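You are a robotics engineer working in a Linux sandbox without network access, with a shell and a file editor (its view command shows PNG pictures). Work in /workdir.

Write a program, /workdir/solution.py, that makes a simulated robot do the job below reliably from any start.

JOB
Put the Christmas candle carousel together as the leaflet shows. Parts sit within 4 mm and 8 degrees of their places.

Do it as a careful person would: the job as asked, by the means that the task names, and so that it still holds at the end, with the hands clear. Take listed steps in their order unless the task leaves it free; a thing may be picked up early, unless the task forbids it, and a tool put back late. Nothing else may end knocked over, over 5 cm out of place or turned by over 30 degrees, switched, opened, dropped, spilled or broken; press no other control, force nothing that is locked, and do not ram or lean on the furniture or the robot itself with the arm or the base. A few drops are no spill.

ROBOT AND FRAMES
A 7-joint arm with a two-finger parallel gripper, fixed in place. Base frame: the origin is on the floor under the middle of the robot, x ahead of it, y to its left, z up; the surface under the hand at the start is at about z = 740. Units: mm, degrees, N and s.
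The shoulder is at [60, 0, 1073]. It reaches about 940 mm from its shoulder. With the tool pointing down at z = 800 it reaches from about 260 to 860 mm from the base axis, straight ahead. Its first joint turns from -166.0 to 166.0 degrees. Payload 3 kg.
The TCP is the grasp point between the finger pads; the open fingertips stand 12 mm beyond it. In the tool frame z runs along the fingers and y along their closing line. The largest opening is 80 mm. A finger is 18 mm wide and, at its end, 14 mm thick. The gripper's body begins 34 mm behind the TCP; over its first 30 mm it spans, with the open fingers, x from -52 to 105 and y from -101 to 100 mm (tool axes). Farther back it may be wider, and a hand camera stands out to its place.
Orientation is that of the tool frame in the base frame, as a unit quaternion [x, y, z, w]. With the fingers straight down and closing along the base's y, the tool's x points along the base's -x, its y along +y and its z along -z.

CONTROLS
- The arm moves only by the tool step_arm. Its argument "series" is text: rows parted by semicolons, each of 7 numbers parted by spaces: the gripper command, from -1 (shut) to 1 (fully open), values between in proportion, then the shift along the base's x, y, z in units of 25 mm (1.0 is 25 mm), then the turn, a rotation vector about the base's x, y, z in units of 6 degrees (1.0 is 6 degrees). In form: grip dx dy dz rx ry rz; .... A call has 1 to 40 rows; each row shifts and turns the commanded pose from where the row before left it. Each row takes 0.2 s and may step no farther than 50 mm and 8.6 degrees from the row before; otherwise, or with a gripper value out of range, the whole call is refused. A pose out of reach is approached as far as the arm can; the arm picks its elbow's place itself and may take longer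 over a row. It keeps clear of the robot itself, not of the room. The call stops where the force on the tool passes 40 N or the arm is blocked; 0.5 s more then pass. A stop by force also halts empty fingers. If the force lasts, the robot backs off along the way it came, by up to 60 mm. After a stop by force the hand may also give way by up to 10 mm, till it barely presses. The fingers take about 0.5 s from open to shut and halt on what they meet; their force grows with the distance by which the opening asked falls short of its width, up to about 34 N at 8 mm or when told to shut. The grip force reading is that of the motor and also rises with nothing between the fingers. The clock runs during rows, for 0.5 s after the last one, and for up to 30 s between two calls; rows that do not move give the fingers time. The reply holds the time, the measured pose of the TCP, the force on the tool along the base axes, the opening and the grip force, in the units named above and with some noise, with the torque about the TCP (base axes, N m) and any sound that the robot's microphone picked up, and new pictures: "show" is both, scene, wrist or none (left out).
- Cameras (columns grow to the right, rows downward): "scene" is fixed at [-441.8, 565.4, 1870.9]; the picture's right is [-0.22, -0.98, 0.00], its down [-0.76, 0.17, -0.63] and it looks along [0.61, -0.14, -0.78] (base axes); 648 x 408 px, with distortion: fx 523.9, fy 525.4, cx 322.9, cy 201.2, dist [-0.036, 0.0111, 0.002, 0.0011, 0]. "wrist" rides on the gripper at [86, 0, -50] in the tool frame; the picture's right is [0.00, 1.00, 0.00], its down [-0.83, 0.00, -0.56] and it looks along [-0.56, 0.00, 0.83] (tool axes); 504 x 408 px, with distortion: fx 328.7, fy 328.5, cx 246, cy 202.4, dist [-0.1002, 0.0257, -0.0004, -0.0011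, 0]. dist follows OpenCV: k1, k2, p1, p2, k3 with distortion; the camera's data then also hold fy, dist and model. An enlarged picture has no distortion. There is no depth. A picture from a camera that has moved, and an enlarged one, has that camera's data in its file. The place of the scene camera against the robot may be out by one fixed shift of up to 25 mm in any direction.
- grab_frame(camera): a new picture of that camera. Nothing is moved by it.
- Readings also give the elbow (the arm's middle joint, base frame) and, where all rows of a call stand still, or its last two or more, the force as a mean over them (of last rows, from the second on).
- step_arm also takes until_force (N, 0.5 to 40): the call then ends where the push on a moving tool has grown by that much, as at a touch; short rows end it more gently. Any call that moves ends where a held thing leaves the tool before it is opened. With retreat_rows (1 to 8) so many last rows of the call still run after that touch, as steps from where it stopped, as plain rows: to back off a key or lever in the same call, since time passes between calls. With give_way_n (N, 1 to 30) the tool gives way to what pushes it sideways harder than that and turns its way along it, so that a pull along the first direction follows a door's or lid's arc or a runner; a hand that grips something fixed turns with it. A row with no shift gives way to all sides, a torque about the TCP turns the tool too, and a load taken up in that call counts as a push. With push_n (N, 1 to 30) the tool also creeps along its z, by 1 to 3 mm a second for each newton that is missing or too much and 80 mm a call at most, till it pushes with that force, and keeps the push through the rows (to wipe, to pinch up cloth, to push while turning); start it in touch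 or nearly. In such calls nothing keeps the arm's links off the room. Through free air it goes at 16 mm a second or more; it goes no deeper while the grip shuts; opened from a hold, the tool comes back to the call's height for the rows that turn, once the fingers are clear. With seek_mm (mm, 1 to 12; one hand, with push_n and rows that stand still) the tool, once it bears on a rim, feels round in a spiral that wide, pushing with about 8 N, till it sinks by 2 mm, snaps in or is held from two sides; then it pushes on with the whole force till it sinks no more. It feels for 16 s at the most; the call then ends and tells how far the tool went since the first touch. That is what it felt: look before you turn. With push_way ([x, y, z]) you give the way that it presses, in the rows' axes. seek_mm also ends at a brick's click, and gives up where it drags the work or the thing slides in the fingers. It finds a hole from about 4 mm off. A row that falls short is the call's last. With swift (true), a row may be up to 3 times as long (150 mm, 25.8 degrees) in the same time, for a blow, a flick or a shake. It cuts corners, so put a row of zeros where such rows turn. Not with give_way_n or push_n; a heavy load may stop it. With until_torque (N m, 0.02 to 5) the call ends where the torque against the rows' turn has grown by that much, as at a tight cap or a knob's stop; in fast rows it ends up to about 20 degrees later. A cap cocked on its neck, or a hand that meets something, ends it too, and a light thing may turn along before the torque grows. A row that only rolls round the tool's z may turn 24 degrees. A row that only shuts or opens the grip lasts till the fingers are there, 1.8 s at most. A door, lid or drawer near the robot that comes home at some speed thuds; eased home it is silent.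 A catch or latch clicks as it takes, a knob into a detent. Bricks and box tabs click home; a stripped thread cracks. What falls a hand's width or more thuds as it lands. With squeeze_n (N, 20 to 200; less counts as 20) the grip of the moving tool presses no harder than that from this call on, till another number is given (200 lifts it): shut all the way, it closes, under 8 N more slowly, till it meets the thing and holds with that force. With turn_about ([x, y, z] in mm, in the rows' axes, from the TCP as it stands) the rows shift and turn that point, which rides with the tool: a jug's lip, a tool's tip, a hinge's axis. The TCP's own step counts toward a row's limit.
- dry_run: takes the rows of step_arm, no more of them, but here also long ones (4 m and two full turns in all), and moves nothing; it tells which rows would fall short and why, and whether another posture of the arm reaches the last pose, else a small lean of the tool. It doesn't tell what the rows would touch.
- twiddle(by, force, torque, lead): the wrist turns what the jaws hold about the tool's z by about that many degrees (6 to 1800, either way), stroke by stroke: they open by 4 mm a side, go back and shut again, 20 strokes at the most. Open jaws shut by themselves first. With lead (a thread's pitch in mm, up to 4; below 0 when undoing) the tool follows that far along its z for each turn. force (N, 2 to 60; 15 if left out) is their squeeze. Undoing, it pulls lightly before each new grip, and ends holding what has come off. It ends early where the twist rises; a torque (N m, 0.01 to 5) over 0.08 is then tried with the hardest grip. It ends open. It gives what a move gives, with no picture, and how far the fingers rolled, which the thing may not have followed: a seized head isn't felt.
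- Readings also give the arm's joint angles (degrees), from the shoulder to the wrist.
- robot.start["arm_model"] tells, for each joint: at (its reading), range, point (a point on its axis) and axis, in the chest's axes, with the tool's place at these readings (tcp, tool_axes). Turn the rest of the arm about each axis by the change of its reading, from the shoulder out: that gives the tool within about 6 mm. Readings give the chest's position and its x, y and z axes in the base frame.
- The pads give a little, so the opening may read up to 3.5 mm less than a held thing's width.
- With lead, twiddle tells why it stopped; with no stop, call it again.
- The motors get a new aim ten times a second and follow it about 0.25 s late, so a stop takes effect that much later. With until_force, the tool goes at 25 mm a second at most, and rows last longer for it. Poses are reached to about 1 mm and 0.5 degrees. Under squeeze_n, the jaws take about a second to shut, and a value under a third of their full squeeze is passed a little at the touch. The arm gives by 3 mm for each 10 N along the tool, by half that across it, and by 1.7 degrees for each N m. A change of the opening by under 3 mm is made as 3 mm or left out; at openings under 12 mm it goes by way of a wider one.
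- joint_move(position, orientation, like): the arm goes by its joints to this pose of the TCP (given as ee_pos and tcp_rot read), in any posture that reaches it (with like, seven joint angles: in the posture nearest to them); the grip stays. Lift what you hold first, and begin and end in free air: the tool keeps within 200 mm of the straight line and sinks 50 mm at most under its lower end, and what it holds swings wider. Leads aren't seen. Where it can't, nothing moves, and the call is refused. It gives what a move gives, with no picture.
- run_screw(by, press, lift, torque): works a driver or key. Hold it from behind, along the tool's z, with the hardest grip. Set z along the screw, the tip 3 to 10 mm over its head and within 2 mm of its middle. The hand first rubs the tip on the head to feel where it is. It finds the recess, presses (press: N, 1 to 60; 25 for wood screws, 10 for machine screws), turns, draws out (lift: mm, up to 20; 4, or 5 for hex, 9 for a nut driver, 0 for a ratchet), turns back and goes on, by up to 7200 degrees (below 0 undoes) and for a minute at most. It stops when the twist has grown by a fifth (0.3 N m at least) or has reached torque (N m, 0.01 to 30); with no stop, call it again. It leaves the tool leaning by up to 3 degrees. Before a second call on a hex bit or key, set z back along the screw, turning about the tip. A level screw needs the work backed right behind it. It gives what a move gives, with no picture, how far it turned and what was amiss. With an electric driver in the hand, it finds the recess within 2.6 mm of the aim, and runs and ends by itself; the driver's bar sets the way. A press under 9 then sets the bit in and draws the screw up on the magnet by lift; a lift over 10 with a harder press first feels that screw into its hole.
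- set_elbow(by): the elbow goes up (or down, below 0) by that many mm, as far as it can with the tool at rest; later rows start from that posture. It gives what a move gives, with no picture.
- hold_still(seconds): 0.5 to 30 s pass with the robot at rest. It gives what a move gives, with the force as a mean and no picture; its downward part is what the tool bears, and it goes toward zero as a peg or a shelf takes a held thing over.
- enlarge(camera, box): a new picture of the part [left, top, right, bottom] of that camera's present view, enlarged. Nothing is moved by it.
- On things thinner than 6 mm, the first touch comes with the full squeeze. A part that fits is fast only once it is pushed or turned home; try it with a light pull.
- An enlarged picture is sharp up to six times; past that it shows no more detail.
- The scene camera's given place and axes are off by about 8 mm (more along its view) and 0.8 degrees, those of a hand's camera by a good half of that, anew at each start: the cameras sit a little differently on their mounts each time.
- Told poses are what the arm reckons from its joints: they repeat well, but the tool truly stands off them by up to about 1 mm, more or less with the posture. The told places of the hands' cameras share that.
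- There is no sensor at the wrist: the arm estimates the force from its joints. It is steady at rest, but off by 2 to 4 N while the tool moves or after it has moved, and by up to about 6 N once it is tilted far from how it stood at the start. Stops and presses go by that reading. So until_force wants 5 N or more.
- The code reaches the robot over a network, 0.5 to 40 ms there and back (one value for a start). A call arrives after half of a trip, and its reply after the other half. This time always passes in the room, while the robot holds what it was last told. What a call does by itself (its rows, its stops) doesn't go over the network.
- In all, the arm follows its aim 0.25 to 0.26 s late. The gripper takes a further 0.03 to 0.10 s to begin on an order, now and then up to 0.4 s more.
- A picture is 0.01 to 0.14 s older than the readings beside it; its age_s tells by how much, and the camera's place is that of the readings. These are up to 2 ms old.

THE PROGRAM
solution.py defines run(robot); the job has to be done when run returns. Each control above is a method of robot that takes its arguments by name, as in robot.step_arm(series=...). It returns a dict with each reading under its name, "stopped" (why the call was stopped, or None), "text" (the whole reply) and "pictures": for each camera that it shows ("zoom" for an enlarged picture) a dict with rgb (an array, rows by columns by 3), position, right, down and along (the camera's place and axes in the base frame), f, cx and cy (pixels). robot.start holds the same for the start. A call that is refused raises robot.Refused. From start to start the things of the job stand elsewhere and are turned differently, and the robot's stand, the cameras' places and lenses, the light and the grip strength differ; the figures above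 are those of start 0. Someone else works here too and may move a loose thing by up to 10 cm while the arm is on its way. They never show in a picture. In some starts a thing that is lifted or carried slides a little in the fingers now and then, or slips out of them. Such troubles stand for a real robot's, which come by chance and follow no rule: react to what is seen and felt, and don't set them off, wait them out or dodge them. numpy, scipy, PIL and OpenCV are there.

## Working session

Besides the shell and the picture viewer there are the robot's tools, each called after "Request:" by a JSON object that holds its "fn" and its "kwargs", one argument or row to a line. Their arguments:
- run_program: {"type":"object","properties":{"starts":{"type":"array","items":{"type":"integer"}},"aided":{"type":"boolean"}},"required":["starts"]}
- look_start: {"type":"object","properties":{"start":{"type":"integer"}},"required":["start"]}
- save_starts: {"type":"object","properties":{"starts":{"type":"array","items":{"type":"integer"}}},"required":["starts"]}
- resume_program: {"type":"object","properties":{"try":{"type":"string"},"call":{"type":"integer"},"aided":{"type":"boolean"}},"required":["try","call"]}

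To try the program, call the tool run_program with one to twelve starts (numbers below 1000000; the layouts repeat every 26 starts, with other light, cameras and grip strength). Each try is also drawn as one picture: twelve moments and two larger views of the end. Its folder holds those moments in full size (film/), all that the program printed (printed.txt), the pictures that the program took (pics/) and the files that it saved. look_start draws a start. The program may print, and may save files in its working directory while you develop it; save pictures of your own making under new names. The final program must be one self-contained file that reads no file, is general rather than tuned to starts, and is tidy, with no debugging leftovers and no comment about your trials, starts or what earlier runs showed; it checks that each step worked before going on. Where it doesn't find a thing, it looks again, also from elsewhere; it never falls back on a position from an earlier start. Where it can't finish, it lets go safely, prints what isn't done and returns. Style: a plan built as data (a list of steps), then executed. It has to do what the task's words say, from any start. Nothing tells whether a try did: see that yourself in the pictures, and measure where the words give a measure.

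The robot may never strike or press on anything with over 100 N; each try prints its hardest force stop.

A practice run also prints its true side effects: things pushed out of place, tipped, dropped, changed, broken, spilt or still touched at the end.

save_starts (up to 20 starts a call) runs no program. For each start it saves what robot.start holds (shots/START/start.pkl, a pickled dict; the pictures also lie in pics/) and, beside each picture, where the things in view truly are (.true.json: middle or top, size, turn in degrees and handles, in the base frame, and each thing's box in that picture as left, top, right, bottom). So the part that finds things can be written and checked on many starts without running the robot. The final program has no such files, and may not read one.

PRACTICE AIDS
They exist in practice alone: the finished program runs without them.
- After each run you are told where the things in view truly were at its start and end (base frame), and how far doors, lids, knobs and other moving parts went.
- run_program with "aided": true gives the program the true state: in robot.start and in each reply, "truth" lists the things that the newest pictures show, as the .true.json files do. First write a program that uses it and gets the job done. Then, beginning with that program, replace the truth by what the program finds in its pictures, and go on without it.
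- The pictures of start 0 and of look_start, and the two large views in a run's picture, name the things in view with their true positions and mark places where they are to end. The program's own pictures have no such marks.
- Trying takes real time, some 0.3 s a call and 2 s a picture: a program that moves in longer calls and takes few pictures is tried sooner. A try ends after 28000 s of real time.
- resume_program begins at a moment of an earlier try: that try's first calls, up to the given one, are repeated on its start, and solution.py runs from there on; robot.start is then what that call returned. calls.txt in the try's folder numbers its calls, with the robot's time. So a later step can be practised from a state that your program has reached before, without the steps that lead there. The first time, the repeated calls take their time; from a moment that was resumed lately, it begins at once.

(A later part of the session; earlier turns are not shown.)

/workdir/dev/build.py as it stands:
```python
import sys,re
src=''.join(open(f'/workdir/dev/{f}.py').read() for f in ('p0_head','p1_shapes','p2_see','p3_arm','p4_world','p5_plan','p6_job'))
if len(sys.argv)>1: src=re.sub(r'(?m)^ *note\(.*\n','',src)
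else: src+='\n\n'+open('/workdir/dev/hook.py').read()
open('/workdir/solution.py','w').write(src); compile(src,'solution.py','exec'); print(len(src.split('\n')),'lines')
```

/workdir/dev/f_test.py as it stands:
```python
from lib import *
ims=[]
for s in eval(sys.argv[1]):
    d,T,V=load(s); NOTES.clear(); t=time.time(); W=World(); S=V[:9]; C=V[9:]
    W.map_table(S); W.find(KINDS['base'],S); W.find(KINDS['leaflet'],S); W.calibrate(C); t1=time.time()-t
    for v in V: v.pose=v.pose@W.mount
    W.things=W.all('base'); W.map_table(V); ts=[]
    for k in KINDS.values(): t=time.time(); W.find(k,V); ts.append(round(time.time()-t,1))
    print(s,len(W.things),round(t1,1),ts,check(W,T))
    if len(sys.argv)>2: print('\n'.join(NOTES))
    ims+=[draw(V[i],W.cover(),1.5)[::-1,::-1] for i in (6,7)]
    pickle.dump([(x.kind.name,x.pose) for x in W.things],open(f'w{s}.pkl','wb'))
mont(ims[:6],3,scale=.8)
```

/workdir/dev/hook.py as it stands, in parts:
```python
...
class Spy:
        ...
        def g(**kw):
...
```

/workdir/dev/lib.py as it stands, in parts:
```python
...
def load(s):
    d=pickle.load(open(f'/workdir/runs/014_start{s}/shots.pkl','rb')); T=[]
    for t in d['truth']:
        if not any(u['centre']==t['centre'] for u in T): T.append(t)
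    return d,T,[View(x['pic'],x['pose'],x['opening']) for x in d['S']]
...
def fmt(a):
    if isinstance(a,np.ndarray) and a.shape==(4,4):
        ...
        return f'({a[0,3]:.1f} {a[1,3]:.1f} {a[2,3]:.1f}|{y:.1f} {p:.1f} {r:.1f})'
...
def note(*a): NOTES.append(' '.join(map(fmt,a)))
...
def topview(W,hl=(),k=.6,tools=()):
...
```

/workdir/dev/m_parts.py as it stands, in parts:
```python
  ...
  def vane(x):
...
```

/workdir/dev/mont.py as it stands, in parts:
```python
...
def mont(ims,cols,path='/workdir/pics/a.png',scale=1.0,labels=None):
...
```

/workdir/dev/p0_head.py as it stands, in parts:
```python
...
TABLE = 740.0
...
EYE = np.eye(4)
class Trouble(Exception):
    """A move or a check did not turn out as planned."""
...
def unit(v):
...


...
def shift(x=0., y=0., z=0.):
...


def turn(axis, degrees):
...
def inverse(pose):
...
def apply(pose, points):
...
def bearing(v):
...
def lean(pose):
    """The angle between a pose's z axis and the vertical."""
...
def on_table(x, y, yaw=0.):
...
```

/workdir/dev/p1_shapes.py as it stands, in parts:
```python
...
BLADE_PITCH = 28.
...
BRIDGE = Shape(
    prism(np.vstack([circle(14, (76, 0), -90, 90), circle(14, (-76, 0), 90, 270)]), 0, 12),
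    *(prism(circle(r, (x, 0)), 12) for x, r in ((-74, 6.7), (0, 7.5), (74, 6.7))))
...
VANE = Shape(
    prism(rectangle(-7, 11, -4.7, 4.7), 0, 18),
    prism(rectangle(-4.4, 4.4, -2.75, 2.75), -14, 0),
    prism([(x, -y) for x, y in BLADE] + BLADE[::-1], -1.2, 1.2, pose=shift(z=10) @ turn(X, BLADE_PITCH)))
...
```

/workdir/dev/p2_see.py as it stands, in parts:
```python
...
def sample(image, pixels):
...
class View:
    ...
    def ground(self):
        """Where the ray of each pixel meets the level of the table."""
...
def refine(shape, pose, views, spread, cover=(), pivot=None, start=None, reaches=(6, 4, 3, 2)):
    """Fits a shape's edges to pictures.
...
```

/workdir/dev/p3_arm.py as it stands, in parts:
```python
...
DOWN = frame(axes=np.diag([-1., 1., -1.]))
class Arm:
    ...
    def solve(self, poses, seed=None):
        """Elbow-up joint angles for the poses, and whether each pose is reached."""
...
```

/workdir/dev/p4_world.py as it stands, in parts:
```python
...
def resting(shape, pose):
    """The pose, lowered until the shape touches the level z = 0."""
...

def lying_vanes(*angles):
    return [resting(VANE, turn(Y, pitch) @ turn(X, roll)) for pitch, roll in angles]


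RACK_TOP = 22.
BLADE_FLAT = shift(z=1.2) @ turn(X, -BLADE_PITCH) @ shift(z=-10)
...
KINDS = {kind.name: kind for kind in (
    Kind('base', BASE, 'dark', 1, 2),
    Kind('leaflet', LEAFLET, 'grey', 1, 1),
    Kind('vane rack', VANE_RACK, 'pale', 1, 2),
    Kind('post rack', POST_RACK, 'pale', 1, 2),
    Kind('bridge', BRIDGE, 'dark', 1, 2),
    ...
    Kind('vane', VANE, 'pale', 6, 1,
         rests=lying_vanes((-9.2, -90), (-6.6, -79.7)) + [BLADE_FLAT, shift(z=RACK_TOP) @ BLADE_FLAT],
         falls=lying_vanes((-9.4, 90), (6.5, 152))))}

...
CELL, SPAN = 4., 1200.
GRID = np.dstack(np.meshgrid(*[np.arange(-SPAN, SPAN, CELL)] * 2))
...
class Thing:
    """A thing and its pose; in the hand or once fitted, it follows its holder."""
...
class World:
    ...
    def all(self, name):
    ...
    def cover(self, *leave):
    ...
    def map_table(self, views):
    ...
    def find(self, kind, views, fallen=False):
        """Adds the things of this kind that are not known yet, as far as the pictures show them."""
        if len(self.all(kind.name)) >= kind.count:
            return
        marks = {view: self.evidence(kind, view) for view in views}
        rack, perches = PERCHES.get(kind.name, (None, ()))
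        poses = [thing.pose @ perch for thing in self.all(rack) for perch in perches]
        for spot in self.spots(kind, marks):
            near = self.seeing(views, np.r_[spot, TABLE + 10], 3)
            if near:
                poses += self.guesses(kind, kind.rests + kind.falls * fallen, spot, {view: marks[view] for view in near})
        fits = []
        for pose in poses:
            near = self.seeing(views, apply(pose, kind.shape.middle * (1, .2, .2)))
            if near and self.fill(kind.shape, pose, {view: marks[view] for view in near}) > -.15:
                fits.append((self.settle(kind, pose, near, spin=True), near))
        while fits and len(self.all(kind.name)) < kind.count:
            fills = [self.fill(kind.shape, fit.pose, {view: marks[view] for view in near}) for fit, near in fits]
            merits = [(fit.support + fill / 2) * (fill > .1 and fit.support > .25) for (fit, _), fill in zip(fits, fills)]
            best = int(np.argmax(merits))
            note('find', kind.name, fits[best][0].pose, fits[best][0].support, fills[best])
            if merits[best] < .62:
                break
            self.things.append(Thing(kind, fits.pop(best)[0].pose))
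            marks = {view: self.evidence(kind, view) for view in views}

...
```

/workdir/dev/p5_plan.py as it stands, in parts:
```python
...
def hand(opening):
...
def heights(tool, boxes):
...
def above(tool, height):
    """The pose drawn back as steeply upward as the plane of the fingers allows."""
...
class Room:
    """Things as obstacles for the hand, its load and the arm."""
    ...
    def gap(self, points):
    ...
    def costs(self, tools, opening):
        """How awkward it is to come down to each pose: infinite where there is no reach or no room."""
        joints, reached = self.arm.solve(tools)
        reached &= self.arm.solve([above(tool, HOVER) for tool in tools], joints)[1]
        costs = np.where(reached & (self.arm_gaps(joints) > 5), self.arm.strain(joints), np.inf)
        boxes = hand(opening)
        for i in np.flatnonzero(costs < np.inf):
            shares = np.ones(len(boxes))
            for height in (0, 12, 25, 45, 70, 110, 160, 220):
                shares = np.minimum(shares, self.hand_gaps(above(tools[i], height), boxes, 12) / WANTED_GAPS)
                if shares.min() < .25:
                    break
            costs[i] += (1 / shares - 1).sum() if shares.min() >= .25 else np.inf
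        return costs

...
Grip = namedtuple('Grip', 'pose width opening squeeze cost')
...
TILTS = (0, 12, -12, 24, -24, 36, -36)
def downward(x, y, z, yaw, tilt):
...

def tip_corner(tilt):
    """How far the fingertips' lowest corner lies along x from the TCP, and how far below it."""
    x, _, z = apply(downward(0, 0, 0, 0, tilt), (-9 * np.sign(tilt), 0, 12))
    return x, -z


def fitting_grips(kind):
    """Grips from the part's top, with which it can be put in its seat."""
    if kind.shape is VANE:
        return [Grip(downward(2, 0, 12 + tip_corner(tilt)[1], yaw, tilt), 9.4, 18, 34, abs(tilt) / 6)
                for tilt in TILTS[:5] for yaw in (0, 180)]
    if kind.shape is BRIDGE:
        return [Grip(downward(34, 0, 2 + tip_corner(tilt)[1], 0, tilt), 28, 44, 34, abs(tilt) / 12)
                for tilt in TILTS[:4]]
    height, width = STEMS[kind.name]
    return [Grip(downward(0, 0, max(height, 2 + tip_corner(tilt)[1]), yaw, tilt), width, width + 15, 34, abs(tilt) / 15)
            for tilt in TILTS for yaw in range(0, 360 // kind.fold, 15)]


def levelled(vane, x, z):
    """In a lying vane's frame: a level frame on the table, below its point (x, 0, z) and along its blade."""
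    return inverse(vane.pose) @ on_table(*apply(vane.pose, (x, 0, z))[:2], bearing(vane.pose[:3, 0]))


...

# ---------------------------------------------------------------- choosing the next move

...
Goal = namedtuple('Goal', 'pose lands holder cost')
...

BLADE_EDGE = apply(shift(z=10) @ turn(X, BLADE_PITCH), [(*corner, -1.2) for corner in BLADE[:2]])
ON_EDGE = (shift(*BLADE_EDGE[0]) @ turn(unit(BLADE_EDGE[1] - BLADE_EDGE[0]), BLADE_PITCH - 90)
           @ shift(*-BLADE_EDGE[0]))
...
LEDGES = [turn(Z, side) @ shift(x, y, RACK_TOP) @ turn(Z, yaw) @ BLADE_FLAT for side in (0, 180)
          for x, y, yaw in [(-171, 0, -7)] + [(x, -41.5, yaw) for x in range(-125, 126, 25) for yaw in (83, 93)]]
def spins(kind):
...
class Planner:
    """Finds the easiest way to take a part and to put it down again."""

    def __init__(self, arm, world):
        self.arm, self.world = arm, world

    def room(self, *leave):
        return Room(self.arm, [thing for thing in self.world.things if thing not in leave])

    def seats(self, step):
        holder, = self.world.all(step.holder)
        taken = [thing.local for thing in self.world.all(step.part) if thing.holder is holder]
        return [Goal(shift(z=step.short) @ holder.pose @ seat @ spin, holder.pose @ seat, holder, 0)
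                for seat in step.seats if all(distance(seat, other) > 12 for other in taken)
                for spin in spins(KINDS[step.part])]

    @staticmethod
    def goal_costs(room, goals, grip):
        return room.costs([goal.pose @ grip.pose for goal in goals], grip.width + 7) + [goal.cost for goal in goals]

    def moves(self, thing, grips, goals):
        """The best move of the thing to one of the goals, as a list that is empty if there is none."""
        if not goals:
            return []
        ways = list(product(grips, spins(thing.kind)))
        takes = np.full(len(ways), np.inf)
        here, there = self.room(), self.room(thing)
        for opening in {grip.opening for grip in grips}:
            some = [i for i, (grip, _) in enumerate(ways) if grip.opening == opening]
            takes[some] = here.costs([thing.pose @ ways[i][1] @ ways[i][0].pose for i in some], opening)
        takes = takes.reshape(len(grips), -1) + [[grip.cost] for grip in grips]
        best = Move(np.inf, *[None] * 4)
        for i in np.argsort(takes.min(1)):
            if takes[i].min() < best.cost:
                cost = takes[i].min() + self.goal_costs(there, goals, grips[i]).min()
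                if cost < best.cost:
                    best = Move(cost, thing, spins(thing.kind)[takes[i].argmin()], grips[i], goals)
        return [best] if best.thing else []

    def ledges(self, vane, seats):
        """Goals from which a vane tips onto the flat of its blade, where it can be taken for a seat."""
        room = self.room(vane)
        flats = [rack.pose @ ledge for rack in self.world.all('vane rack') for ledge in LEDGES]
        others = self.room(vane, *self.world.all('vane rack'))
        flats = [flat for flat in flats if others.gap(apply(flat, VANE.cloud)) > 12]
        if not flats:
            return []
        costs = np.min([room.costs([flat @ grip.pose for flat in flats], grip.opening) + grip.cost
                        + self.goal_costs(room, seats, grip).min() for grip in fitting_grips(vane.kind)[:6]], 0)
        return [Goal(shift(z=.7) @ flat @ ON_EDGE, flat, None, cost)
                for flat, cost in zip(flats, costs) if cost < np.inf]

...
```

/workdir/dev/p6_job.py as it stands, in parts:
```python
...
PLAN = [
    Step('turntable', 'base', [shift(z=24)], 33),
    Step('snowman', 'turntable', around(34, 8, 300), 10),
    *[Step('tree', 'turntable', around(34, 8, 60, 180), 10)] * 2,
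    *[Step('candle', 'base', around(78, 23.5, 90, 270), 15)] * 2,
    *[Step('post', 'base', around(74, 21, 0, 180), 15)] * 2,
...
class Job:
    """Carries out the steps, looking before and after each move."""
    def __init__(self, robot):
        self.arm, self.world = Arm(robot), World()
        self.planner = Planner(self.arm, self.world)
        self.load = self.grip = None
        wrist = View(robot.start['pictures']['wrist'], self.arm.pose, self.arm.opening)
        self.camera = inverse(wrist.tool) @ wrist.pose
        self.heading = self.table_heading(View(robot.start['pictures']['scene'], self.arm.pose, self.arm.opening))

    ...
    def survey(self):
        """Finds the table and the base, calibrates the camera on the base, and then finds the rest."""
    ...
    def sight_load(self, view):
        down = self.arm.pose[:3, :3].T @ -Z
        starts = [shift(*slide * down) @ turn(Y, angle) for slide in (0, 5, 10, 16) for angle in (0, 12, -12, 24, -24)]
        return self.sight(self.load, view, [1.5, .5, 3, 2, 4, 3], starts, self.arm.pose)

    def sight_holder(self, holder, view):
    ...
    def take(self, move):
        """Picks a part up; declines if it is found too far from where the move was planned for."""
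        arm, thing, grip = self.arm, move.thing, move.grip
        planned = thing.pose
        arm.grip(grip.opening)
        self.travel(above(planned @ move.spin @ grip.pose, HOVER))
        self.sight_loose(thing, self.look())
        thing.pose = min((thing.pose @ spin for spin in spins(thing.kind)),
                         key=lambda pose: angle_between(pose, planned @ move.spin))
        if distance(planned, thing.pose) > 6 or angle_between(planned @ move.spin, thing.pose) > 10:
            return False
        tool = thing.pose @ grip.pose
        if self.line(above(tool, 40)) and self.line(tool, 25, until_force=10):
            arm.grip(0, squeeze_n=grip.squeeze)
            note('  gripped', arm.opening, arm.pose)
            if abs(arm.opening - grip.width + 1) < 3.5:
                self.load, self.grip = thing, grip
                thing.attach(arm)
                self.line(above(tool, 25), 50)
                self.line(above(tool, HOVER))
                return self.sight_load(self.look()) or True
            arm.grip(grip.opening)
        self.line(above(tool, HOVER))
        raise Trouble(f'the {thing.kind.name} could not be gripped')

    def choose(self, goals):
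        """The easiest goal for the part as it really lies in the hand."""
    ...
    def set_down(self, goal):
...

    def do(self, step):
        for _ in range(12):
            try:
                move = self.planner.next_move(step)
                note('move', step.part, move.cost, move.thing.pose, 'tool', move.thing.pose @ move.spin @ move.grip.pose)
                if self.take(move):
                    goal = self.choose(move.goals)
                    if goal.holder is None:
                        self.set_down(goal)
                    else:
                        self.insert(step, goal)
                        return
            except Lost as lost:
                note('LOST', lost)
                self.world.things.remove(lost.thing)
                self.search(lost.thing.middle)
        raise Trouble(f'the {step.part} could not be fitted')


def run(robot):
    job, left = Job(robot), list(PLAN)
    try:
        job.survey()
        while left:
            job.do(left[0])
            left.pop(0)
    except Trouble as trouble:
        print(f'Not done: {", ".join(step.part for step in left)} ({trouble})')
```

View /workdir/pics/a.png

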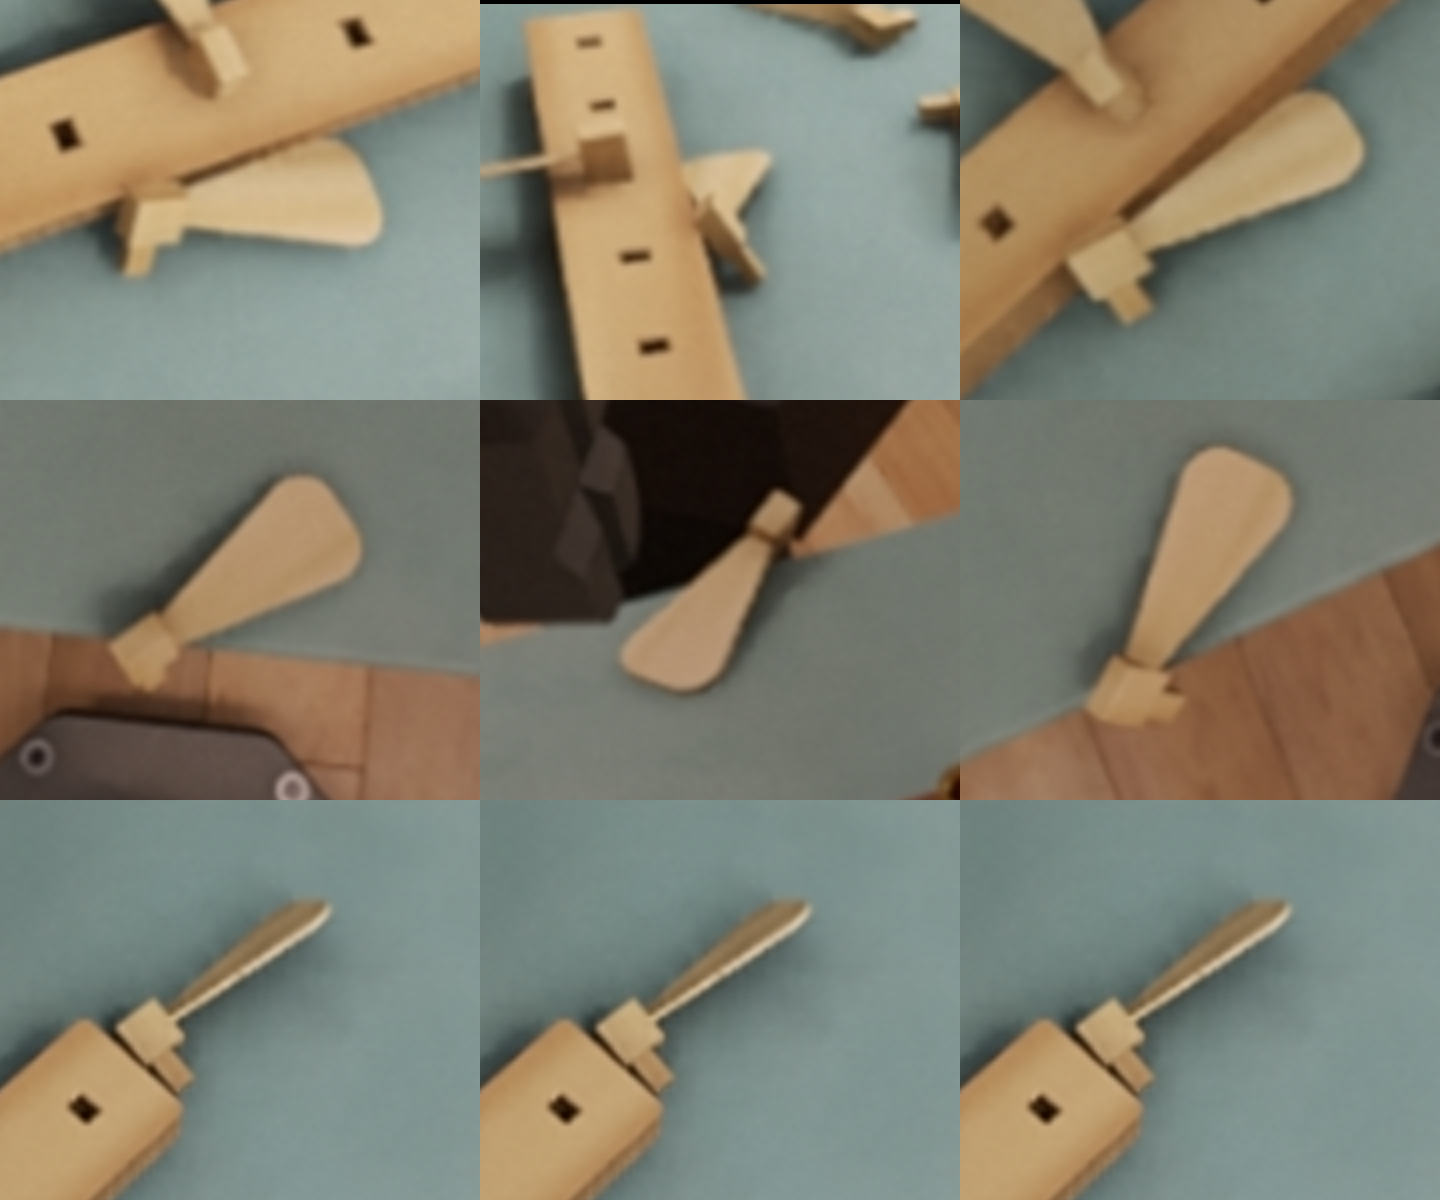

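```bash
cd /workdir/dev; python3 - <<'E'
s=open('p4_world.py').read()
s=s.replace('''def lying_vanes(*angles):
    return [resting(VANE, turn(Y, pitch) @ turn(X, roll)) for pitch, roll in angles]
''','''def lying_vane(roll):
    """A vane rolled about its blade, with both its ends on the ground."""
    poses = [resting(VANE, turn(Y, pitch) @ turn(X, roll)) for pitch in np.arange(-15, 25, .2)]
    return min(poses, key=lambda pose: apply(pose, VANE.middle)[2])
''')
s=s.replace('''rests=lying_vanes((-9.2, -90), (-6.6, -79.7)) + [BLADE_FLAT, shift(z=RACK_TOP) @ BLADE_FLAT],
         falls=lying_vanes((-9.4, 90), (6.5, 152))))}''','''rests=[*map(lying_vane, (-90, -80, -45)), BLADE_FLAT, shift(z=RACK_TOP) @ BLADE_FLAT],
         falls=[*map(lying_vane, (90, 152))]))}''')
s=s.replace('''    @staticmethod
    def fill(''','''    def loosen(self, fit, views, *leave):
        """Fits a vane in all its freedoms, since it may lean on something; keeps the fit it has if that will do."""
        middle, best = shift(*apply(fit.pose, VANE.middle)), fit
        sight = unit(views[0].eye - middle[:3, 3])
        for height, roll in product((0, 8, 16), (0, -15, 15)) if fit.support < .7 else ():
            pose = shift(*sight * height) @ middle @ turn(fit.pose[:3, 0], roll) @ inverse(middle) @ fit.pose
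            other = refine(VANE, pose, views, [5, 5, 5, 10, 10, 10], self.cover(*leave), reaches=(8, 5, 3, 3, 2))
            if other.support > max(best.support, fit.support + .06) and self.possible(VANE, other.pose):
                best = other
        return best

    def possible(self, shape, pose):
        """Whether a shape in this pose stays out of the table."""
        points = apply(pose, shape.cloud)
        sunk = points[None, points[:, 2] < TABLE - 3, :2]
        return not sunk.size or not sample(cv2.erode(self.top, np.ones((7, 7))), (sunk + SPAN) / CELL).any()

    @staticmethod
    def fill(''')
s=s.replace('''            if near and self.fill(kind.shape, pose, {view: marks[view] for view in near}) > -.15:
''','''            if near and self.possible(kind.shape, pose) and self.fill(kind.shape, pose, {view: marks[view] for view in near}) > -.15:
''')
s=s.replace('''            self.things.append(Thing(kind, fits.pop(best)[0].pose))
''','''            fit, near = fits.pop(best)
            fit = self.loosen(fit, near) if kind.shape is VANE else fit
            note('found', kind.name, fit.pose, fit.support, len(near))
            self.things.append(Thing(kind, fit.pose))
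''')
open('p4_world.py','w').write(s)

s=open('p5_plan.py').read()
a=s.index("def levelled("); b=s.index("# ---------------------------------------------------------------- choosing")
s=s[:a]+'''# Other places by which a vane can be pinched: closing axis, middle and width in its frame, and an added cost.
BLADE_FRAME = shift(z=10) @ turn(X, BLADE_PITCH)
ENDS = [(Z, (1, 0, 2), 32, 0)]
BLOCK = [(Y, (2, 0, 14), 9.4, 0)]
OTHER_PINCHES = [(X, (0, 0, z), 8.8, -z / 3) for z in (-7, -10, -13, -16)] + [
    (BLADE_FRAME[:3, 2], apply(BLADE_FRAME, (x, side * x / 7, 0)), 2.4, 5) for x in (45, 65) for side in (-1, 1)]


def pinches(thing, places, tilts=TILTS):
    """Grips of a thing as it lies: square to each place, or more upright so that the fingers clear the table."""
    grips = []
    for axis, point, width, cost in places:
        closing, anchor = thing.pose[:3, :3] @ axis, apply(thing.pose, point)
        slope = np.degrees(np.arcsin(np.clip(closing[2], -1, 1)))
        rolls = {np.sign(slope) * max(abs(slope) - skew, 0) for skew in (0, 15, 32)}
        for roll, side, tilt in product([roll for roll in rolls if abs(roll) < 35], (0, 180), tilts):
            skew = abs(slope - roll)
            opening = width + (14 if skew > 5 or width > 20 else 11)
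            tool = (shift(*anchor) @ turn(Z, bearing(closing) - 90) @ turn(X, roll) @ downward(0, 0, 0, side, tilt)
                    @ shift(np.clip(tilt / 5, -4, 4), 0, -6))
            tool = above(tool, max(0, 1.5 - heights(tool, hand(opening)[:4]).min()))
            x, _, z = apply(inverse(tool), anchor)
            if abs(x) < 8 and z < 10.5:
                grips.append(Grip(inverse(thing.pose) @ tool, width, opening, 20, cost + abs(tilt) / 12 + skew / 6))
    return grips


'''+s[b:]
s=s.replace('''def tip_corner(tilt):
    """How far the fingertips' lowest corner lies along x from the TCP, and how far below it."""
    x, _, z = apply(downward(0, 0, 0, 0, tilt), (-9 * np.sign(tilt), 0, 12))
    return x, -z
''','''def tip_depth(tilt):
    """How far the fingertips' lowest corner lies below the TCP."""
    return 12 * np.cos(np.radians(tilt)) + 9 * abs(np.sin(np.radians(tilt)))
''').replace("tip_corner(tilt)[1]","tip_depth(tilt)")
s=s.replace("BLADE_EDGE = apply(shift(z=10) @ turn(X, BLADE_PITCH), [","BLADE_EDGE = apply(BLADE_FRAME, [")
a=s.index("    def ledges(")
s=s[:a]+'''    def ledges(self, vane, seats, release):
        """Goals from which a vane comes to lie on the flat of its blade, where it can be taken for a seat."""
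        racks, room = self.world.all('vane rack'), self.room(vane)
        others = self.room(vane, *racks)
        flats = [rack.pose @ ledge for rack in racks for ledge in LEDGES
                 if others.gap(apply(rack.pose @ ledge, VANE.cloud)) > 12]
        costs = np.min([room.costs([flat @ grip.pose for flat in flats], grip.opening) + grip.cost
                        + self.goal_costs(room, seats, grip).min(initial=np.inf if seats else 0)
                        for grip in fitting_grips(vane.kind)[:6]], 0)
        return [Goal(shift(z=.7) @ flat @ release, flat, None, cost) for flat, cost in zip(flats, costs) if cost < np.inf]

    @staticmethod
    def ease(room, thing):
        """The cost of the easiest grip with which the thing can go on toward its seat."""
        grips = fitting_grips(thing.kind) if lean(thing.pose) < 40 else pinches(thing, ENDS)
        return min((room.costs([thing.pose @ spin @ grip.pose for spin in spins(thing.kind)], grip.opening).min()
                    + grip.cost for grip in grips if grip.cost < 2.5), default=np.inf)

    def free_spots(self, thing):
        """Goals on the bare table where the thing is easy to take again."""
        room, rest = self.room(thing, finished=True), thing.kind.rests[0]
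        inner = cv2.erode(self.world.top, np.ones((41, 41))) > 0
        spots = GRID[::8, ::8][inner[::8, ::8]]
        spots = spots[np.abs(np.linalg.norm(spots - self.arm.shoulder[:2], axis=1) - 550) < 170]
        merits = (np.minimum(cKDTree(room.points[:, :2]).query(spots)[0], 110)
                  - np.linalg.norm(spots - thing.middle[:2], axis=1) / 15)
        goals = []
        for spot, yaw in product(spots[np.argsort(-merits)[:4]], range(0, 360, 30)):
            pose = on_table(*spot, yaw) @ shift(*-apply(rest, thing.shape.middle)[:2]) @ rest
            if room.gap(apply(pose, thing.shape.cloud)) > 25:
                goals.append(Goal(shift(z=.3) @ pose, pose, None, self.ease(room, Thing(thing.kind, pose))))
        return [goal for goal in goals if goal.cost < np.inf]

    def moves_aside(self, thing):
        """Moves that put a thing where it is easier to take."""
        if thing.shape is not VANE:
            return self.moves(thing, fitting_grips(thing.kind), self.free_spots(thing))
        moves = self.moves(thing, pinches(thing, ENDS + OTHER_PINCHES, (*TILTS, 44, -44)), self.free_spots(thing))
        return moves + self.moves(thing, pinches(thing, BLOCK), self.ledges(thing, [], EYE))

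    def boxed_in(self):
        """The loose parts that will be hard to take once the carousel stands."""
        room = self.room(finished=True)
        return [thing for thing in self.world.things if thing.shape in (BRIDGE, VANE)
                and self.ease(room, thing) > self.ease(self.room(), thing) + 3]

    def next_move(self, step):
        """A move to a seat if there is one, or else one that makes such a move possible."""
        loose, seats = [thing for thing in self.world.all(step.part) if thing.holder is None], self.seats(step)
        moves = [move for thing in loose if lean(thing.pose) < 40
                 for move in self.moves(thing, fitting_grips(thing.kind), seats)]
        moves = moves or [move for vane in loose if vane.shape is VANE and vane.pose[2, 1] < -.85
                          for move in self.moves(vane, pinches(vane, ENDS), self.ledges(vane, seats, ON_EDGE))]
        moves = moves or [move for thing in loose for move in self.moves_aside(thing)]
        if not moves:
            raise Trouble(f'no {step.part} can be taken')
        return min(moves, key=lambda move: move.cost)


'''
s=s.replace('''    def __init__(self, arm, world):
        self.arm, self.world = arm, world

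    def room(self, *leave):
        return Room(self.arm, [thing for thing in self.world.things if thing not in leave])
''','''    def __init__(self, arm, world, steps):
        self.arm, self.world, self.steps = arm, world, steps

    def room(self, *leave, finished=False):
        """The known things as obstacles; `finished` adds the carousel as it is going to stand."""
        things = [thing for thing in self.world.things if thing not in leave]
        if finished:
            poses = {'base': self.world.all('base')[0].pose}
            for step in {step.part: step for step in self.steps}.values():
                things += [Thing(KINDS[step.part], poses[step.holder] @ seat) for seat in step.seats]
                poses[step.part] = things[-1].pose
        return Room(self.arm, things)
''')
s=s.replace('''        if not goals:
            return []
''','''        if not grips or not goals:
            return []
''')
s=s.replace('''        joints, reached = self.arm.solve(tools)
        reached &=''','''        if not len(tools):
            return np.zeros(0)
        joints, reached = self.arm.solve(tools)
        reached &=''')
open('p5_plan.py','w').write(s)
s=open('p6_job.py').read()
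s=s.replace("Planner(self.arm, self.world)","Planner(self.arm, self.world, PLAN)")
open('p6_job.py','w').write(s)
E
python3 -c "
from lib import *
print([fmt(r) for r in KINDS['vane'].rests+KINDS['vane'].falls])"
cat > p_test.py <<'E'
from lib import *
ims={}
class R:
    def __init__(s,st): s.start=st
def dry(j,s):
    W=j.world; out=[]; t=time.time()
    def apply_move(m,tag):
        c=j.planner.goal_costs(j.planner.room(m.thing),m.goals,m.grip); g=m.goals[c.argmin()]
        if not g.holder or m.thing.shape is VANE or m.cost>6: out.append(f"{tag}{'' if g.holder else '^' if g.lands[2,3]>750 else '*'}{m.grip.width:.0f}:{m.cost:.0f}/{lean(m.thing.pose@m.spin@m.grip.pose@DOWN):.0f}")
        m.thing.holder=g.holder; m.thing.pose=g.lands; return g
    for x in j.planner.boxed_in():
        ms=j.planner.moves_aside(x)
        if ms: apply_move(min(ms,key=lambda m:m.cost),'early-'+x.kind.name[:1])
        else: out.append('early-none')
    for step in PLAN:
        for k in range(4):
            try: m=j.planner.next_move(step)
            except Trouble as e:
                L=[x for x in W.all(step.part) if x.holder is None]; out.append('FAIL '+' '.join(fmt(x.pose) for x in L)); ims[s]=topview(W,L,.4); break
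            if apply_move(m,step.part[:1]).holder: break
        else: out.append('LOOP')
    print(s,round(time.time()-t),'s:',' '.join(out),flush=True)
if __name__=='__main__':
  for s in eval(sys.argv[1]):
    d,T,V=load(s); j=Job(R(d['start'])); W=j.world; W.map_table(V[:9])
    W.things=[Thing(KINDS[n],p) for n,p in pickle.load(open(f'w{s}.pkl','rb'))]; dry(j,s)
  if ims: mont(list(ims.values()),3,labels=list(ims))
E
(python3 f_test.py "[0,12,3,10]" v | grep -v '^find\|^calib' | grep '^[0-9]\|vane (' | grep -v ' -9.2 -90.0)\| -6.6 -80.0)' > /tmp/f1.txt;  python3 p_test.py "[0,12,3,10]" >>/tmp/f1.txt 2>&1) &
python3 f_test.py "[5,17,22,24]" > /tmp/f2.txt; python3 p_test.py "[5,17,22,24]" >> /tmp/f2.txt 2>&1; wait; cat /tmp/f1.txt /tmp/f2.txt | cut -c1-250
```

```text
['(0.0 0.0 5.8|0.0 -9.4 -90.0)', '(0.0 0.0 5.6|0.0 -6.8 -80.0)', '(0.0 0.0 12.4|0.0 10.0 -45.0)', '(0.0 -4.7 -7.6|0.0 0.0 -28.0)', '(0.0 -4.7 14.4|0.0 0.0 -28.0)', '(0.0 0.0 5.8|0.0 -9.4 90.0)', '(0.0 0.0 19.2|0.0 6.4 152.0)']
0 20 3.6 [0.0, 1.3, 1.2, 1.4, 0.9, 0.5, 0.5, 0.4, 0.5, 0.3, 0.3, 10.5] []
found vane (777.8 277.2 745.7|158.1 -6.8 -80.0) 0.77 2
found vane (593.1 456.9 745.7|-41.8 -9.3 -89.9) 0.78 4
found vane (807.2 2.3 745.6|-50.9 -6.8 -80.0) 0.79 1
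found vane (795.3 178.3 745.8|-26.4 -9.4 -90.0) 0.78 2
found vane (628.7 172.6 762.6|46.2 2.7 -0.0) 0.70 4
found vane (444.4 127.6 745.6|136.8 -9.4 -89.9) 0.67 4
12 20 4.0 [0.0, 2.4, 1.6, 1.7, 0.9, 0.6, 0.5, 0.5, 0.5, 0.4, 0.3, 12.0] []
found vane (733.9 -52.2 745.7|-13.9 -6.7 -80.0) 0.79 2
found vane (679.1 0.2 745.6|126.3 -9.4 -89.8) 0.70 4
found vane (916.4 217.0 745.6|-78.2 -9.4 -89.9) 0.70 3
found vane (706.9 473.6 745.7|-124.7 -9.3 -89.8) 0.63 4
found vane (757.7 133.2 762.2|39.8 2.7 0.0) 0.64 4
found vane (702.7 139.8 753.1|-60.9 12.9 -34.0) 0.77 4
3 20 4.0 [0.0, 1.8, 1.1, 1.8, 0.9, 0.8, 0.6, 0.5, 0.5, 0.4, 0.4, 13.5] ['vane@[282.0, 254.0] t29 e0.4 a8']
found vane (706.6 201.1 745.7|104.9 -9.4 -90.0) 0.74 4
found vane (428.2 189.4 745.5|51.1 -9.5 -90.0) 0.71 4
found vane (462.1 111.0 745.4|-14.5 -9.4 -90.1) 0.73 4
found vane (548.8 171.1 745.7|-46.9 -9.5 -90.0) 0.69 4
found vane (669.7 38.7 745.8|170.0 -9.4 -89.9) 0.66 3
found vane (244.6 256.1 744.3|-5.5 7.9 -29.8) 0.78 4
10 20 4.6 [0.0, 2.6, 1.4, 1.7, 0.9, 0.6, 0.6, 0.5, 0.4, 0.4, 0.3, 12.6] []
found vane (738.0 -15.1 745.5|42.8 -9.4 -90.0) 0.79 2
found vane (454.2 292.3 745.1|-40.9 -6.7 -80.1) 0.74 4
found vane (661.3 121.5 745.4|2.5 -9.4 -90.1) 0.75 4
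found vane (810.4 329.8 745.6|-1.6 -9.4 -89.9) 0.74 3
found vane (896.2 48.6 754.3|63.3 -0.1 -28.0) 0.75 2
found vane (734.0 233.2 761.9|56.0 2.9 -0.2) 0.67 3
0 67 s: early-b*28:13/24 early-v*32:11/0 v9:0/3 v^32:6/12 v9:1/28 v^32:7/0 v9:3/28 v^32:8/12 v9:3/30 v*2:11/23 v^32:8/0 v9:3/30 v*9:15/0 v^32:8/0 v9:4/28
12 53 s: early-v*32:10/12 v9:0/3 v^32:7/0 v9:4/31 v^32:7/0 v9:4/31 v^32:8/0 v9:3/28 v*9:20/36 v^32:9/0 v9:4/31 FAIL (702.7 139.8 753.1|-60.9 12.9 -34.0)
3 58 s: v9:4/30 v^32:5/0 v9:1/28 v^32:6/0 v9:2/28 v^32:8/0 v9:4/28 v*2:10/28 v^32:7/0 v9:3/30 v*2:11/13 v^32:8/0 v9:4/28
10 29 s: early-v*2:13/23 early-v*32:11/12 v9:0/3 v9:1/28 v^32:5/0 v9:2/28 v^32:7/0 v9:3/28 v^32:7/0 v9:4/28 v^32:7/0 v9:4/28
5 20 3.6 [0.0, 1.6, 1.2, 1.2, 1.0, 0.5, 0.5, 0.4, 0.6, 0.3, 0.3, 10.4] ['turntable@[528.0, 669.0] t0 e1.3 a51']
17 20 3.2 [0.0, 1.9, 0.9, 1.2, 0.6, 0.4, 0.5, 0.4, 0.5, 0.4, 0.4, 9.8] ['vane@[840.0, -79.0] t90 e2.7 a6']
22 20 3.8 [0.0, 2.2, 1.5, 1.5, 0.8, 0.5, 0.5, 0.4, 0.5, 0.3, 0.3, 12.3] []
24 20 4.1 [0.0, 2.6, 1.3, 1.6, 1.2, 0.6, 0.6, 0.5, 0.5, 0.4, 0.4, 12.1] ['snowman@[447.0, -328.0] t0 e2.2 a0', 'post@[540.0, 463.0] t0 e2.6 a0', 'candle@[540.0, 352.0] t0 e2.3 a0', 'post@[540.0, 408.0] t0 e2.5 a0', 'vane@[638.0, -108.0] t90 e2.5 a0',
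5 49 s: early-v*32:8/0 v9:0/3 v^32:6/0 v9:1/28 v^32:7/0 v9:3/28 v^32:10/12 v9:4/30 v^32:13/12 v9:6/30 v*2:12/23 v^32:9/12 v9:4/30
17 68 s: early-v*2:12/23 early-v*9:14/0 early-v*32:9/0 b28:6/12 v^32:5/0 v9:1/28 v^32:5/0 v9:1/28 v^32:6/0 v9:2/28 v^32:6/0 v9:2/28 v^32:7/0 v9:3/31 v^32:9/12 v9:3/30
22 37 s: v^32:5/0 v9:1/28 v^32:6/0 v9:2/28 v^32:6/0 v9:1/28 v^32:9/24 v9:3/28 v^32:9/24 v9:3/28 v*9:17/0 v^32:8/0 v9:4/28
24 78 s: early-v*32:9/0 early-v*32:9/0 v^32:5/0 v9:1/28 v^32:5/0 v9:1/28 v^32:5/0 v9:2/28 v^32:7/0 v9:3/30 v^32:9/0 v9:3/28 v*2:12/13 v^32:7/0 v9:3/30
```

```bash
cd /workdir/dev; python3 - <<'E'
s=open('p5_plan.py').read()
s=s.replace('''BLOCK = [(Y, (2, 0, 14), 9.4, 0)]
OTHER_PINCHES = [(X, (0, 0, z), 8.8, -z / 3) for z in (-7, -10, -13, -16)] + [
    (BLADE_FRAME[:3, 2], apply(BLADE_FRAME, (x, side * x / 7, 0)), 2.4, 5) for x in (45, 65) for side in (-1, 1)]
''','''OTHER_PINCHES = [(Y, (2, 0, 14), 9.4, 2), (X, (2, -2.5, 16), 18, 3), (X, (0, 0, -9), 8.8, 3)] + [
    (BLADE_FRAME[:3, 2], apply(BLADE_FRAME, (x, side * x / 7, 0)), 2.4, 4) for x in (45, 65) for side in (-1, 1)]
''')
a=s.index("        for roll, side, tilt in product("); b=s.index("    return grips\n")
s=s[:a]+'''        offsets = product((0, 3, -3, 6, -6), (6, 8.5)) if axis is X else [(0, 6)]
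        for roll, side, tilt, (aside, depth) in product([r for r in rolls if abs(r) < 35], (0, 180), tilts, offsets):
            skew = abs(slope - roll)
            opening = width + (14 if skew > 5 or width > 20 else 11)
            tool = (shift(*anchor) @ turn(Z, bearing(closing) - 90) @ turn(X, roll) @ downward(0, 0, 0, side, tilt)
                    @ shift(np.clip(tilt / 5, -4, 4) + aside, 0, -depth))
            tool = above(tool, max(0, 1.5 - heights(tool, hand(opening)[:4]).min()))
            x, _, z = apply(inverse(tool), anchor)
            if abs(x) < 7.5 and z < 10.5:
                grips.append(Grip(inverse(thing.pose) @ tool, width, opening, 20,
                                  cost + abs(tilt) / 12 + skew / 6 + abs(aside) / 4 + (depth - 6) / 3))
'''+s[b:]
s=s.replace('''        moves = self.moves(thing, pinches(thing, ENDS + OTHER_PINCHES, (*TILTS, 44, -44)), self.free_spots(thing))
        return moves + self.moves(thing, pinches(thing, BLOCK), self.ledges(thing, [], EYE))
''','''        goals = self.free_spots(thing) if lean(thing.pose) > 55 else self.ledges(thing, [], EYE)
        return self.moves(thing, pinches(thing, ENDS + OTHER_PINCHES, (*TILTS, 44, -44)), goals)
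''')
open('p5_plan.py','w').write(s)
E
python3 p_test.py "[0,12,3,10]" >/tmp/f1.txt 2>&1 &
python3 p_test.py "[5,17,22,24]" > /tmp/f2.txt 2>&1; wait; cat /tmp/f1.txt /tmp/f2.txt | cut -c1-250
```

```text
0 66 s: early-b*28:13/24 early-v*32:11/0 v9:0/3 v^32:6/12 v9:1/28 v^32:7/0 v9:3/28 v^32:8/12 v9:3/30 v*2:10/23 v^32:8/0 v9:3/30 v*9:14/0 v^32:8/0 v9:4/28
12 44 s: early-v*2:10/28 v9:0/3 v^32:7/0 v9:4/31 v^32:7/0 v9:4/31 v^32:8/0 v9:3/28 v^18:11/18 v9:5/30 v*9:20/44 v^32:9/0 v9:4/30
3 57 s: v9:4/30 v^32:5/0 v9:1/28 v^32:6/0 v9:2/28 v^32:8/0 v9:4/28 v*2:9/28 v^32:7/0 v9:3/30 v*2:10/13 v^32:8/0 v9:4/28
10 31 s: early-v*2:12/23 early-v*32:11/12 v9:0/3 v9:1/28 v^32:5/0 v9:2/28 v^32:7/0 v9:3/28 v^32:7/0 v9:4/28 v^32:7/0 v9:4/28
5 50 s: early-v*32:8/0 v9:0/3 v^32:6/0 v9:1/28 v^32:7/0 v9:3/28 v^32:10/12 v9:4/30 v^32:13/12 v9:6/30 v*2:11/23 v^32:9/12 v9:4/30
17 68 s: early-v*2:11/23 early-v*9:14/0 early-v*32:9/0 b28:6/12 v^32:5/0 v9:1/28 v^32:5/0 v9:1/28 v^32:6/0 v9:2/28 v^32:6/0 v9:2/28 v^32:7/0 v9:3/31 v^32:9/12 v9:3/30
22 36 s: v^32:5/0 v9:1/28 v^32:6/0 v9:2/28 v^32:6/0 v9:1/28 v^32:9/24 v9:3/28 v^32:9/24 v9:3/28 v*9:14/0 v^32:8/0 v9:4/28
24 82 s: early-v*2:9/28 early-v*2:9/28 v^32:5/0 v9:1/28 v^32:5/0 v9:1/28 v^32:5/12 v9:1/28 v^32:7/0 v9:3/31 v^32:9/12 v9:3/28 v*2:11/13 v^32:7/0 v9:3/30
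```

```bash
cd /workdir/dev; python3 - <<'E'
s=open('p6_job.py').read()
s=s.replace("if abs(arm.opening - grip.width + 1) < 3.5:","if max(grip.width - 4, 1) < arm.opening < grip.width + 5:")
s=s.replace('''        starts = [shift(*slide * down) @ turn(Y, angle) for slide in (0, 5, 10, 16) for angle in (0, 12, -12, 24, -24)]
''','''        starts = [shift(*slide * down) @ turn(Y, angle) for slide in (0, 5, 10, 16) for angle in (0, 12, -12, 24, -24)]
        starts += [turn(X, roll) @ turn(Y, angle) for roll in (14, -14, 28, -28) for angle in (0, 10, -10)]
''')
s=s.replace('''    def do(self, step):
''','''    def clear(self):
        """Puts aside the parts that the carousel would box in."""
        for thing in self.planner.boxed_in():
            moves = self.planner.moves_aside(thing)
            note('aside', thing.kind.name, thing.pose, [(m.cost, m.grip.width) for m in moves])
            if moves and self.take(moves[0]):
                self.set_down(self.choose(moves[0].goals))

    def do(self, step):
''')
s=s.replace("        job.survey()\n","        job.survey()\n        job.clear()\n")
s=s.replace("""note('move', step.part, move.cost, move.thing.pose,""","""note('move', step.part, move.grip.width, move.cost, move.thing.pose,""")
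open('p6_job.py','w').write(s)
E
python3 build.py
```

```text
1404 lines
```

Request:
{"fn": "run_program", "kwargs": {
  "starts": [22,3],
  "aided": true
}}

```text
start 22: the program ran to its end; ended at 91 s after 53 calls; force stops 0; side effects: none; picture: runs/015_start22/film.png
truly, at the start (base frame, mm): carousel base middle [413.0, 504.0, 768.0], turned -40.0 degrees; carousel turntable middle [267.0, 811.0, 813.0], turned 14.0 degrees; wooden tree middle [196.0, 519.0, 769.0], turned 168.0 degrees; wooden tree middle [15.0, 735.0, 769.0], turned 69.0 degrees; wooden snowman middle [502.0, 224.0, 764.0], turned -4.0 degrees; carousel post middle [110.0, 745.0, 811.0], turned -38.0 degrees; carousel candle middle [198.0, 677.0, 781.0], turned -38.0 degrees; carousel post middle [154.0, 711.0, 811.0], turned -38.0 degrees; carousel candle middle [242.0, 644.0, 781.0], turned -38.0 degrees; carousel bridge middle [259.0, 402.0, 746.0], turned -34.0 degrees; fan hub middle [388.0, 289.0, 762.0], turned -6.0 degrees; fan vane middle [636.0, 513.0, 751.0], turned 141.0 degrees; fan vane middle [641.0, 92.0, 752.0], turned 34.0 degrees; fan vane middle [879.0, 295.0, 752.0], turned -19.0 degrees; fan vane middle [686.0, 368.0, 751.0], turned -74.0 degrees; fan vane middle [798.0, 350.0, 752.0], turned -139.0 degrees
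truly, at the end (base frame, mm): carousel base middle [413.0, 504.0, 768.0], turned -40.0 degrees; carousel turntable middle [284.0, 881.0, 813.0], turned 15.0 degrees; wooden tree middle [196.0, 519.0, 769.0], turned 168.0 degrees; wooden tree middle [15.0, 735.0, 769.0], turned 69.0 degrees; wooden snowman middle [502.0, 224.0, 764.0], turned -4.0 degrees; carousel post middle [110.0, 745.0, 811.0], turned -38.0 degrees; carousel candle middle [198.0, 677.0, 781.0], turned -38.0 degrees; carousel post middle [154.0, 711.0, 811.0], turned -38.0 degrees; carousel candle middle [242.0, 644.0, 781.0], turned -38.0 degrees; carousel bridge middle [259.0, 402.0, 746.0], turned -34.0 degrees; fan hub middle [388.0, 289.0, 762.0], turned -6.0 degrees; fan vane middle [636.0, 513.0, 751.0], turned 141.0 degrees; fan vane middle [641.0, 92.0, 752.0], turned 34.0 degrees; fan vane middle [443.0, 192.0, 752.0], turned -67.0 degrees; post holder middle [176.0, 694.0, 755.0], turned -38.0 degrees; carousel leaflet middle [626.0, 755.0, 873.0], turned -46.0 degrees
Not done: turntable, snowman, tree, tree, candle, candle, post, post, bridge, hub, vane, vane, vane, vane, vane, vane (no turntable can be taken)
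  53 END cpu 31.25 wall 89.68 | flags: ['  49 LOST the turntable is not where it was']

start 3: the program ran to its end; ended at 188 s after 139 calls; force stops 0; side effects: none; picture: runs/015_start3/film.png
truly, at the start (base frame, mm): carousel base middle [428.0, 442.0, 768.0], turned -50.0 degrees; carousel turntable middle [303.0, 704.0, 813.0], turned -49.0 degrees; wooden tree middle [315.0, 565.0, 769.0], turned 38.0 degrees; wooden tree middle [190.0, 691.0, 769.0], turned 94.0 degrees; wooden snowman middle [807.0, 108.0, 764.0], turned -170.0 degrees; carousel post middle [117.0, 651.0, 811.0], turned -48.0 degrees; carousel candle middle [191.0, 568.0, 781.0], turned -48.0 degrees; carousel post middle [154.0, 610.0, 811.0], turned -48.0 degrees; carousel candle middle [227.0, 527.0, 781.0], turned -48.0 degrees; carousel bridge middle [111.0, 491.0, 746.0], turned -47.0 degrees; fan hub middle [628.0, 354.0, 762.0], turned 103.0 degrees; fan vane middle [576.0, 147.0, 752.0], turned -47.0 degrees; fan vane middle [282.0, 254.0, 741.0], turned -5.0 degrees; fan vane middle [449.0, 221.0, 752.0], turned 51.0 degrees; fan vane middle [694.0, 237.0, 752.0], turned 105.0 degrees; fan vane middle [633.0, 43.0, 752.0], turned 171.0 degrees
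truly, at the end (base frame, mm): carousel base middle [428.0, 442.0, 768.0], turned -50.0 degrees; carousel turntable middle [428.0, 442.0, 837.0], turned -111.0 degrees; wooden tree middle [450.0, 416.0, 801.0], turned -28.0 degrees; wooden tree middle [190.0, 691.0, 769.0], turned 94.0 degrees; wooden snowman middle [440.0, 474.0, 796.0], turned -116.0 degrees; carousel post middle [117.0, 651.0, 811.0], turned -48.0 degrees; carousel candle middle [191.0, 568.0, 781.0], turned -48.0 degrees; carousel post middle [154.0, 610.0, 811.0], turned -48.0 degrees; carousel candle middle [227.0, 527.0, 781.0], turned -48.0 degrees; carousel bridge middle [111.0, 491.0, 746.0], turned -47.0 degrees; fan hub middle [628.0, 354.0, 762.0], turned 103.0 degrees; fan vane middle [576.0, 147.0, 752.0], turned -47.0 degrees; fan vane middle [282.0, 254.0, 741.0], turned -5.0 degrees; fan vane middle [449.0, 221.0, 752.0], turned 51.0 degrees; fan vane middle [694.0, 237.0, 752.0], turned 105.0 degrees; fan vane middle [633.0, 43.0, 752.0], turned 171.0 degrees
Not done: tree, candle, candle, post, post, bridge, hub, vane, vane, vane, vane, vane, vane (the tree could not be gripped)
 139 END cpu 41.81 wall 188.35 | flags: []
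```

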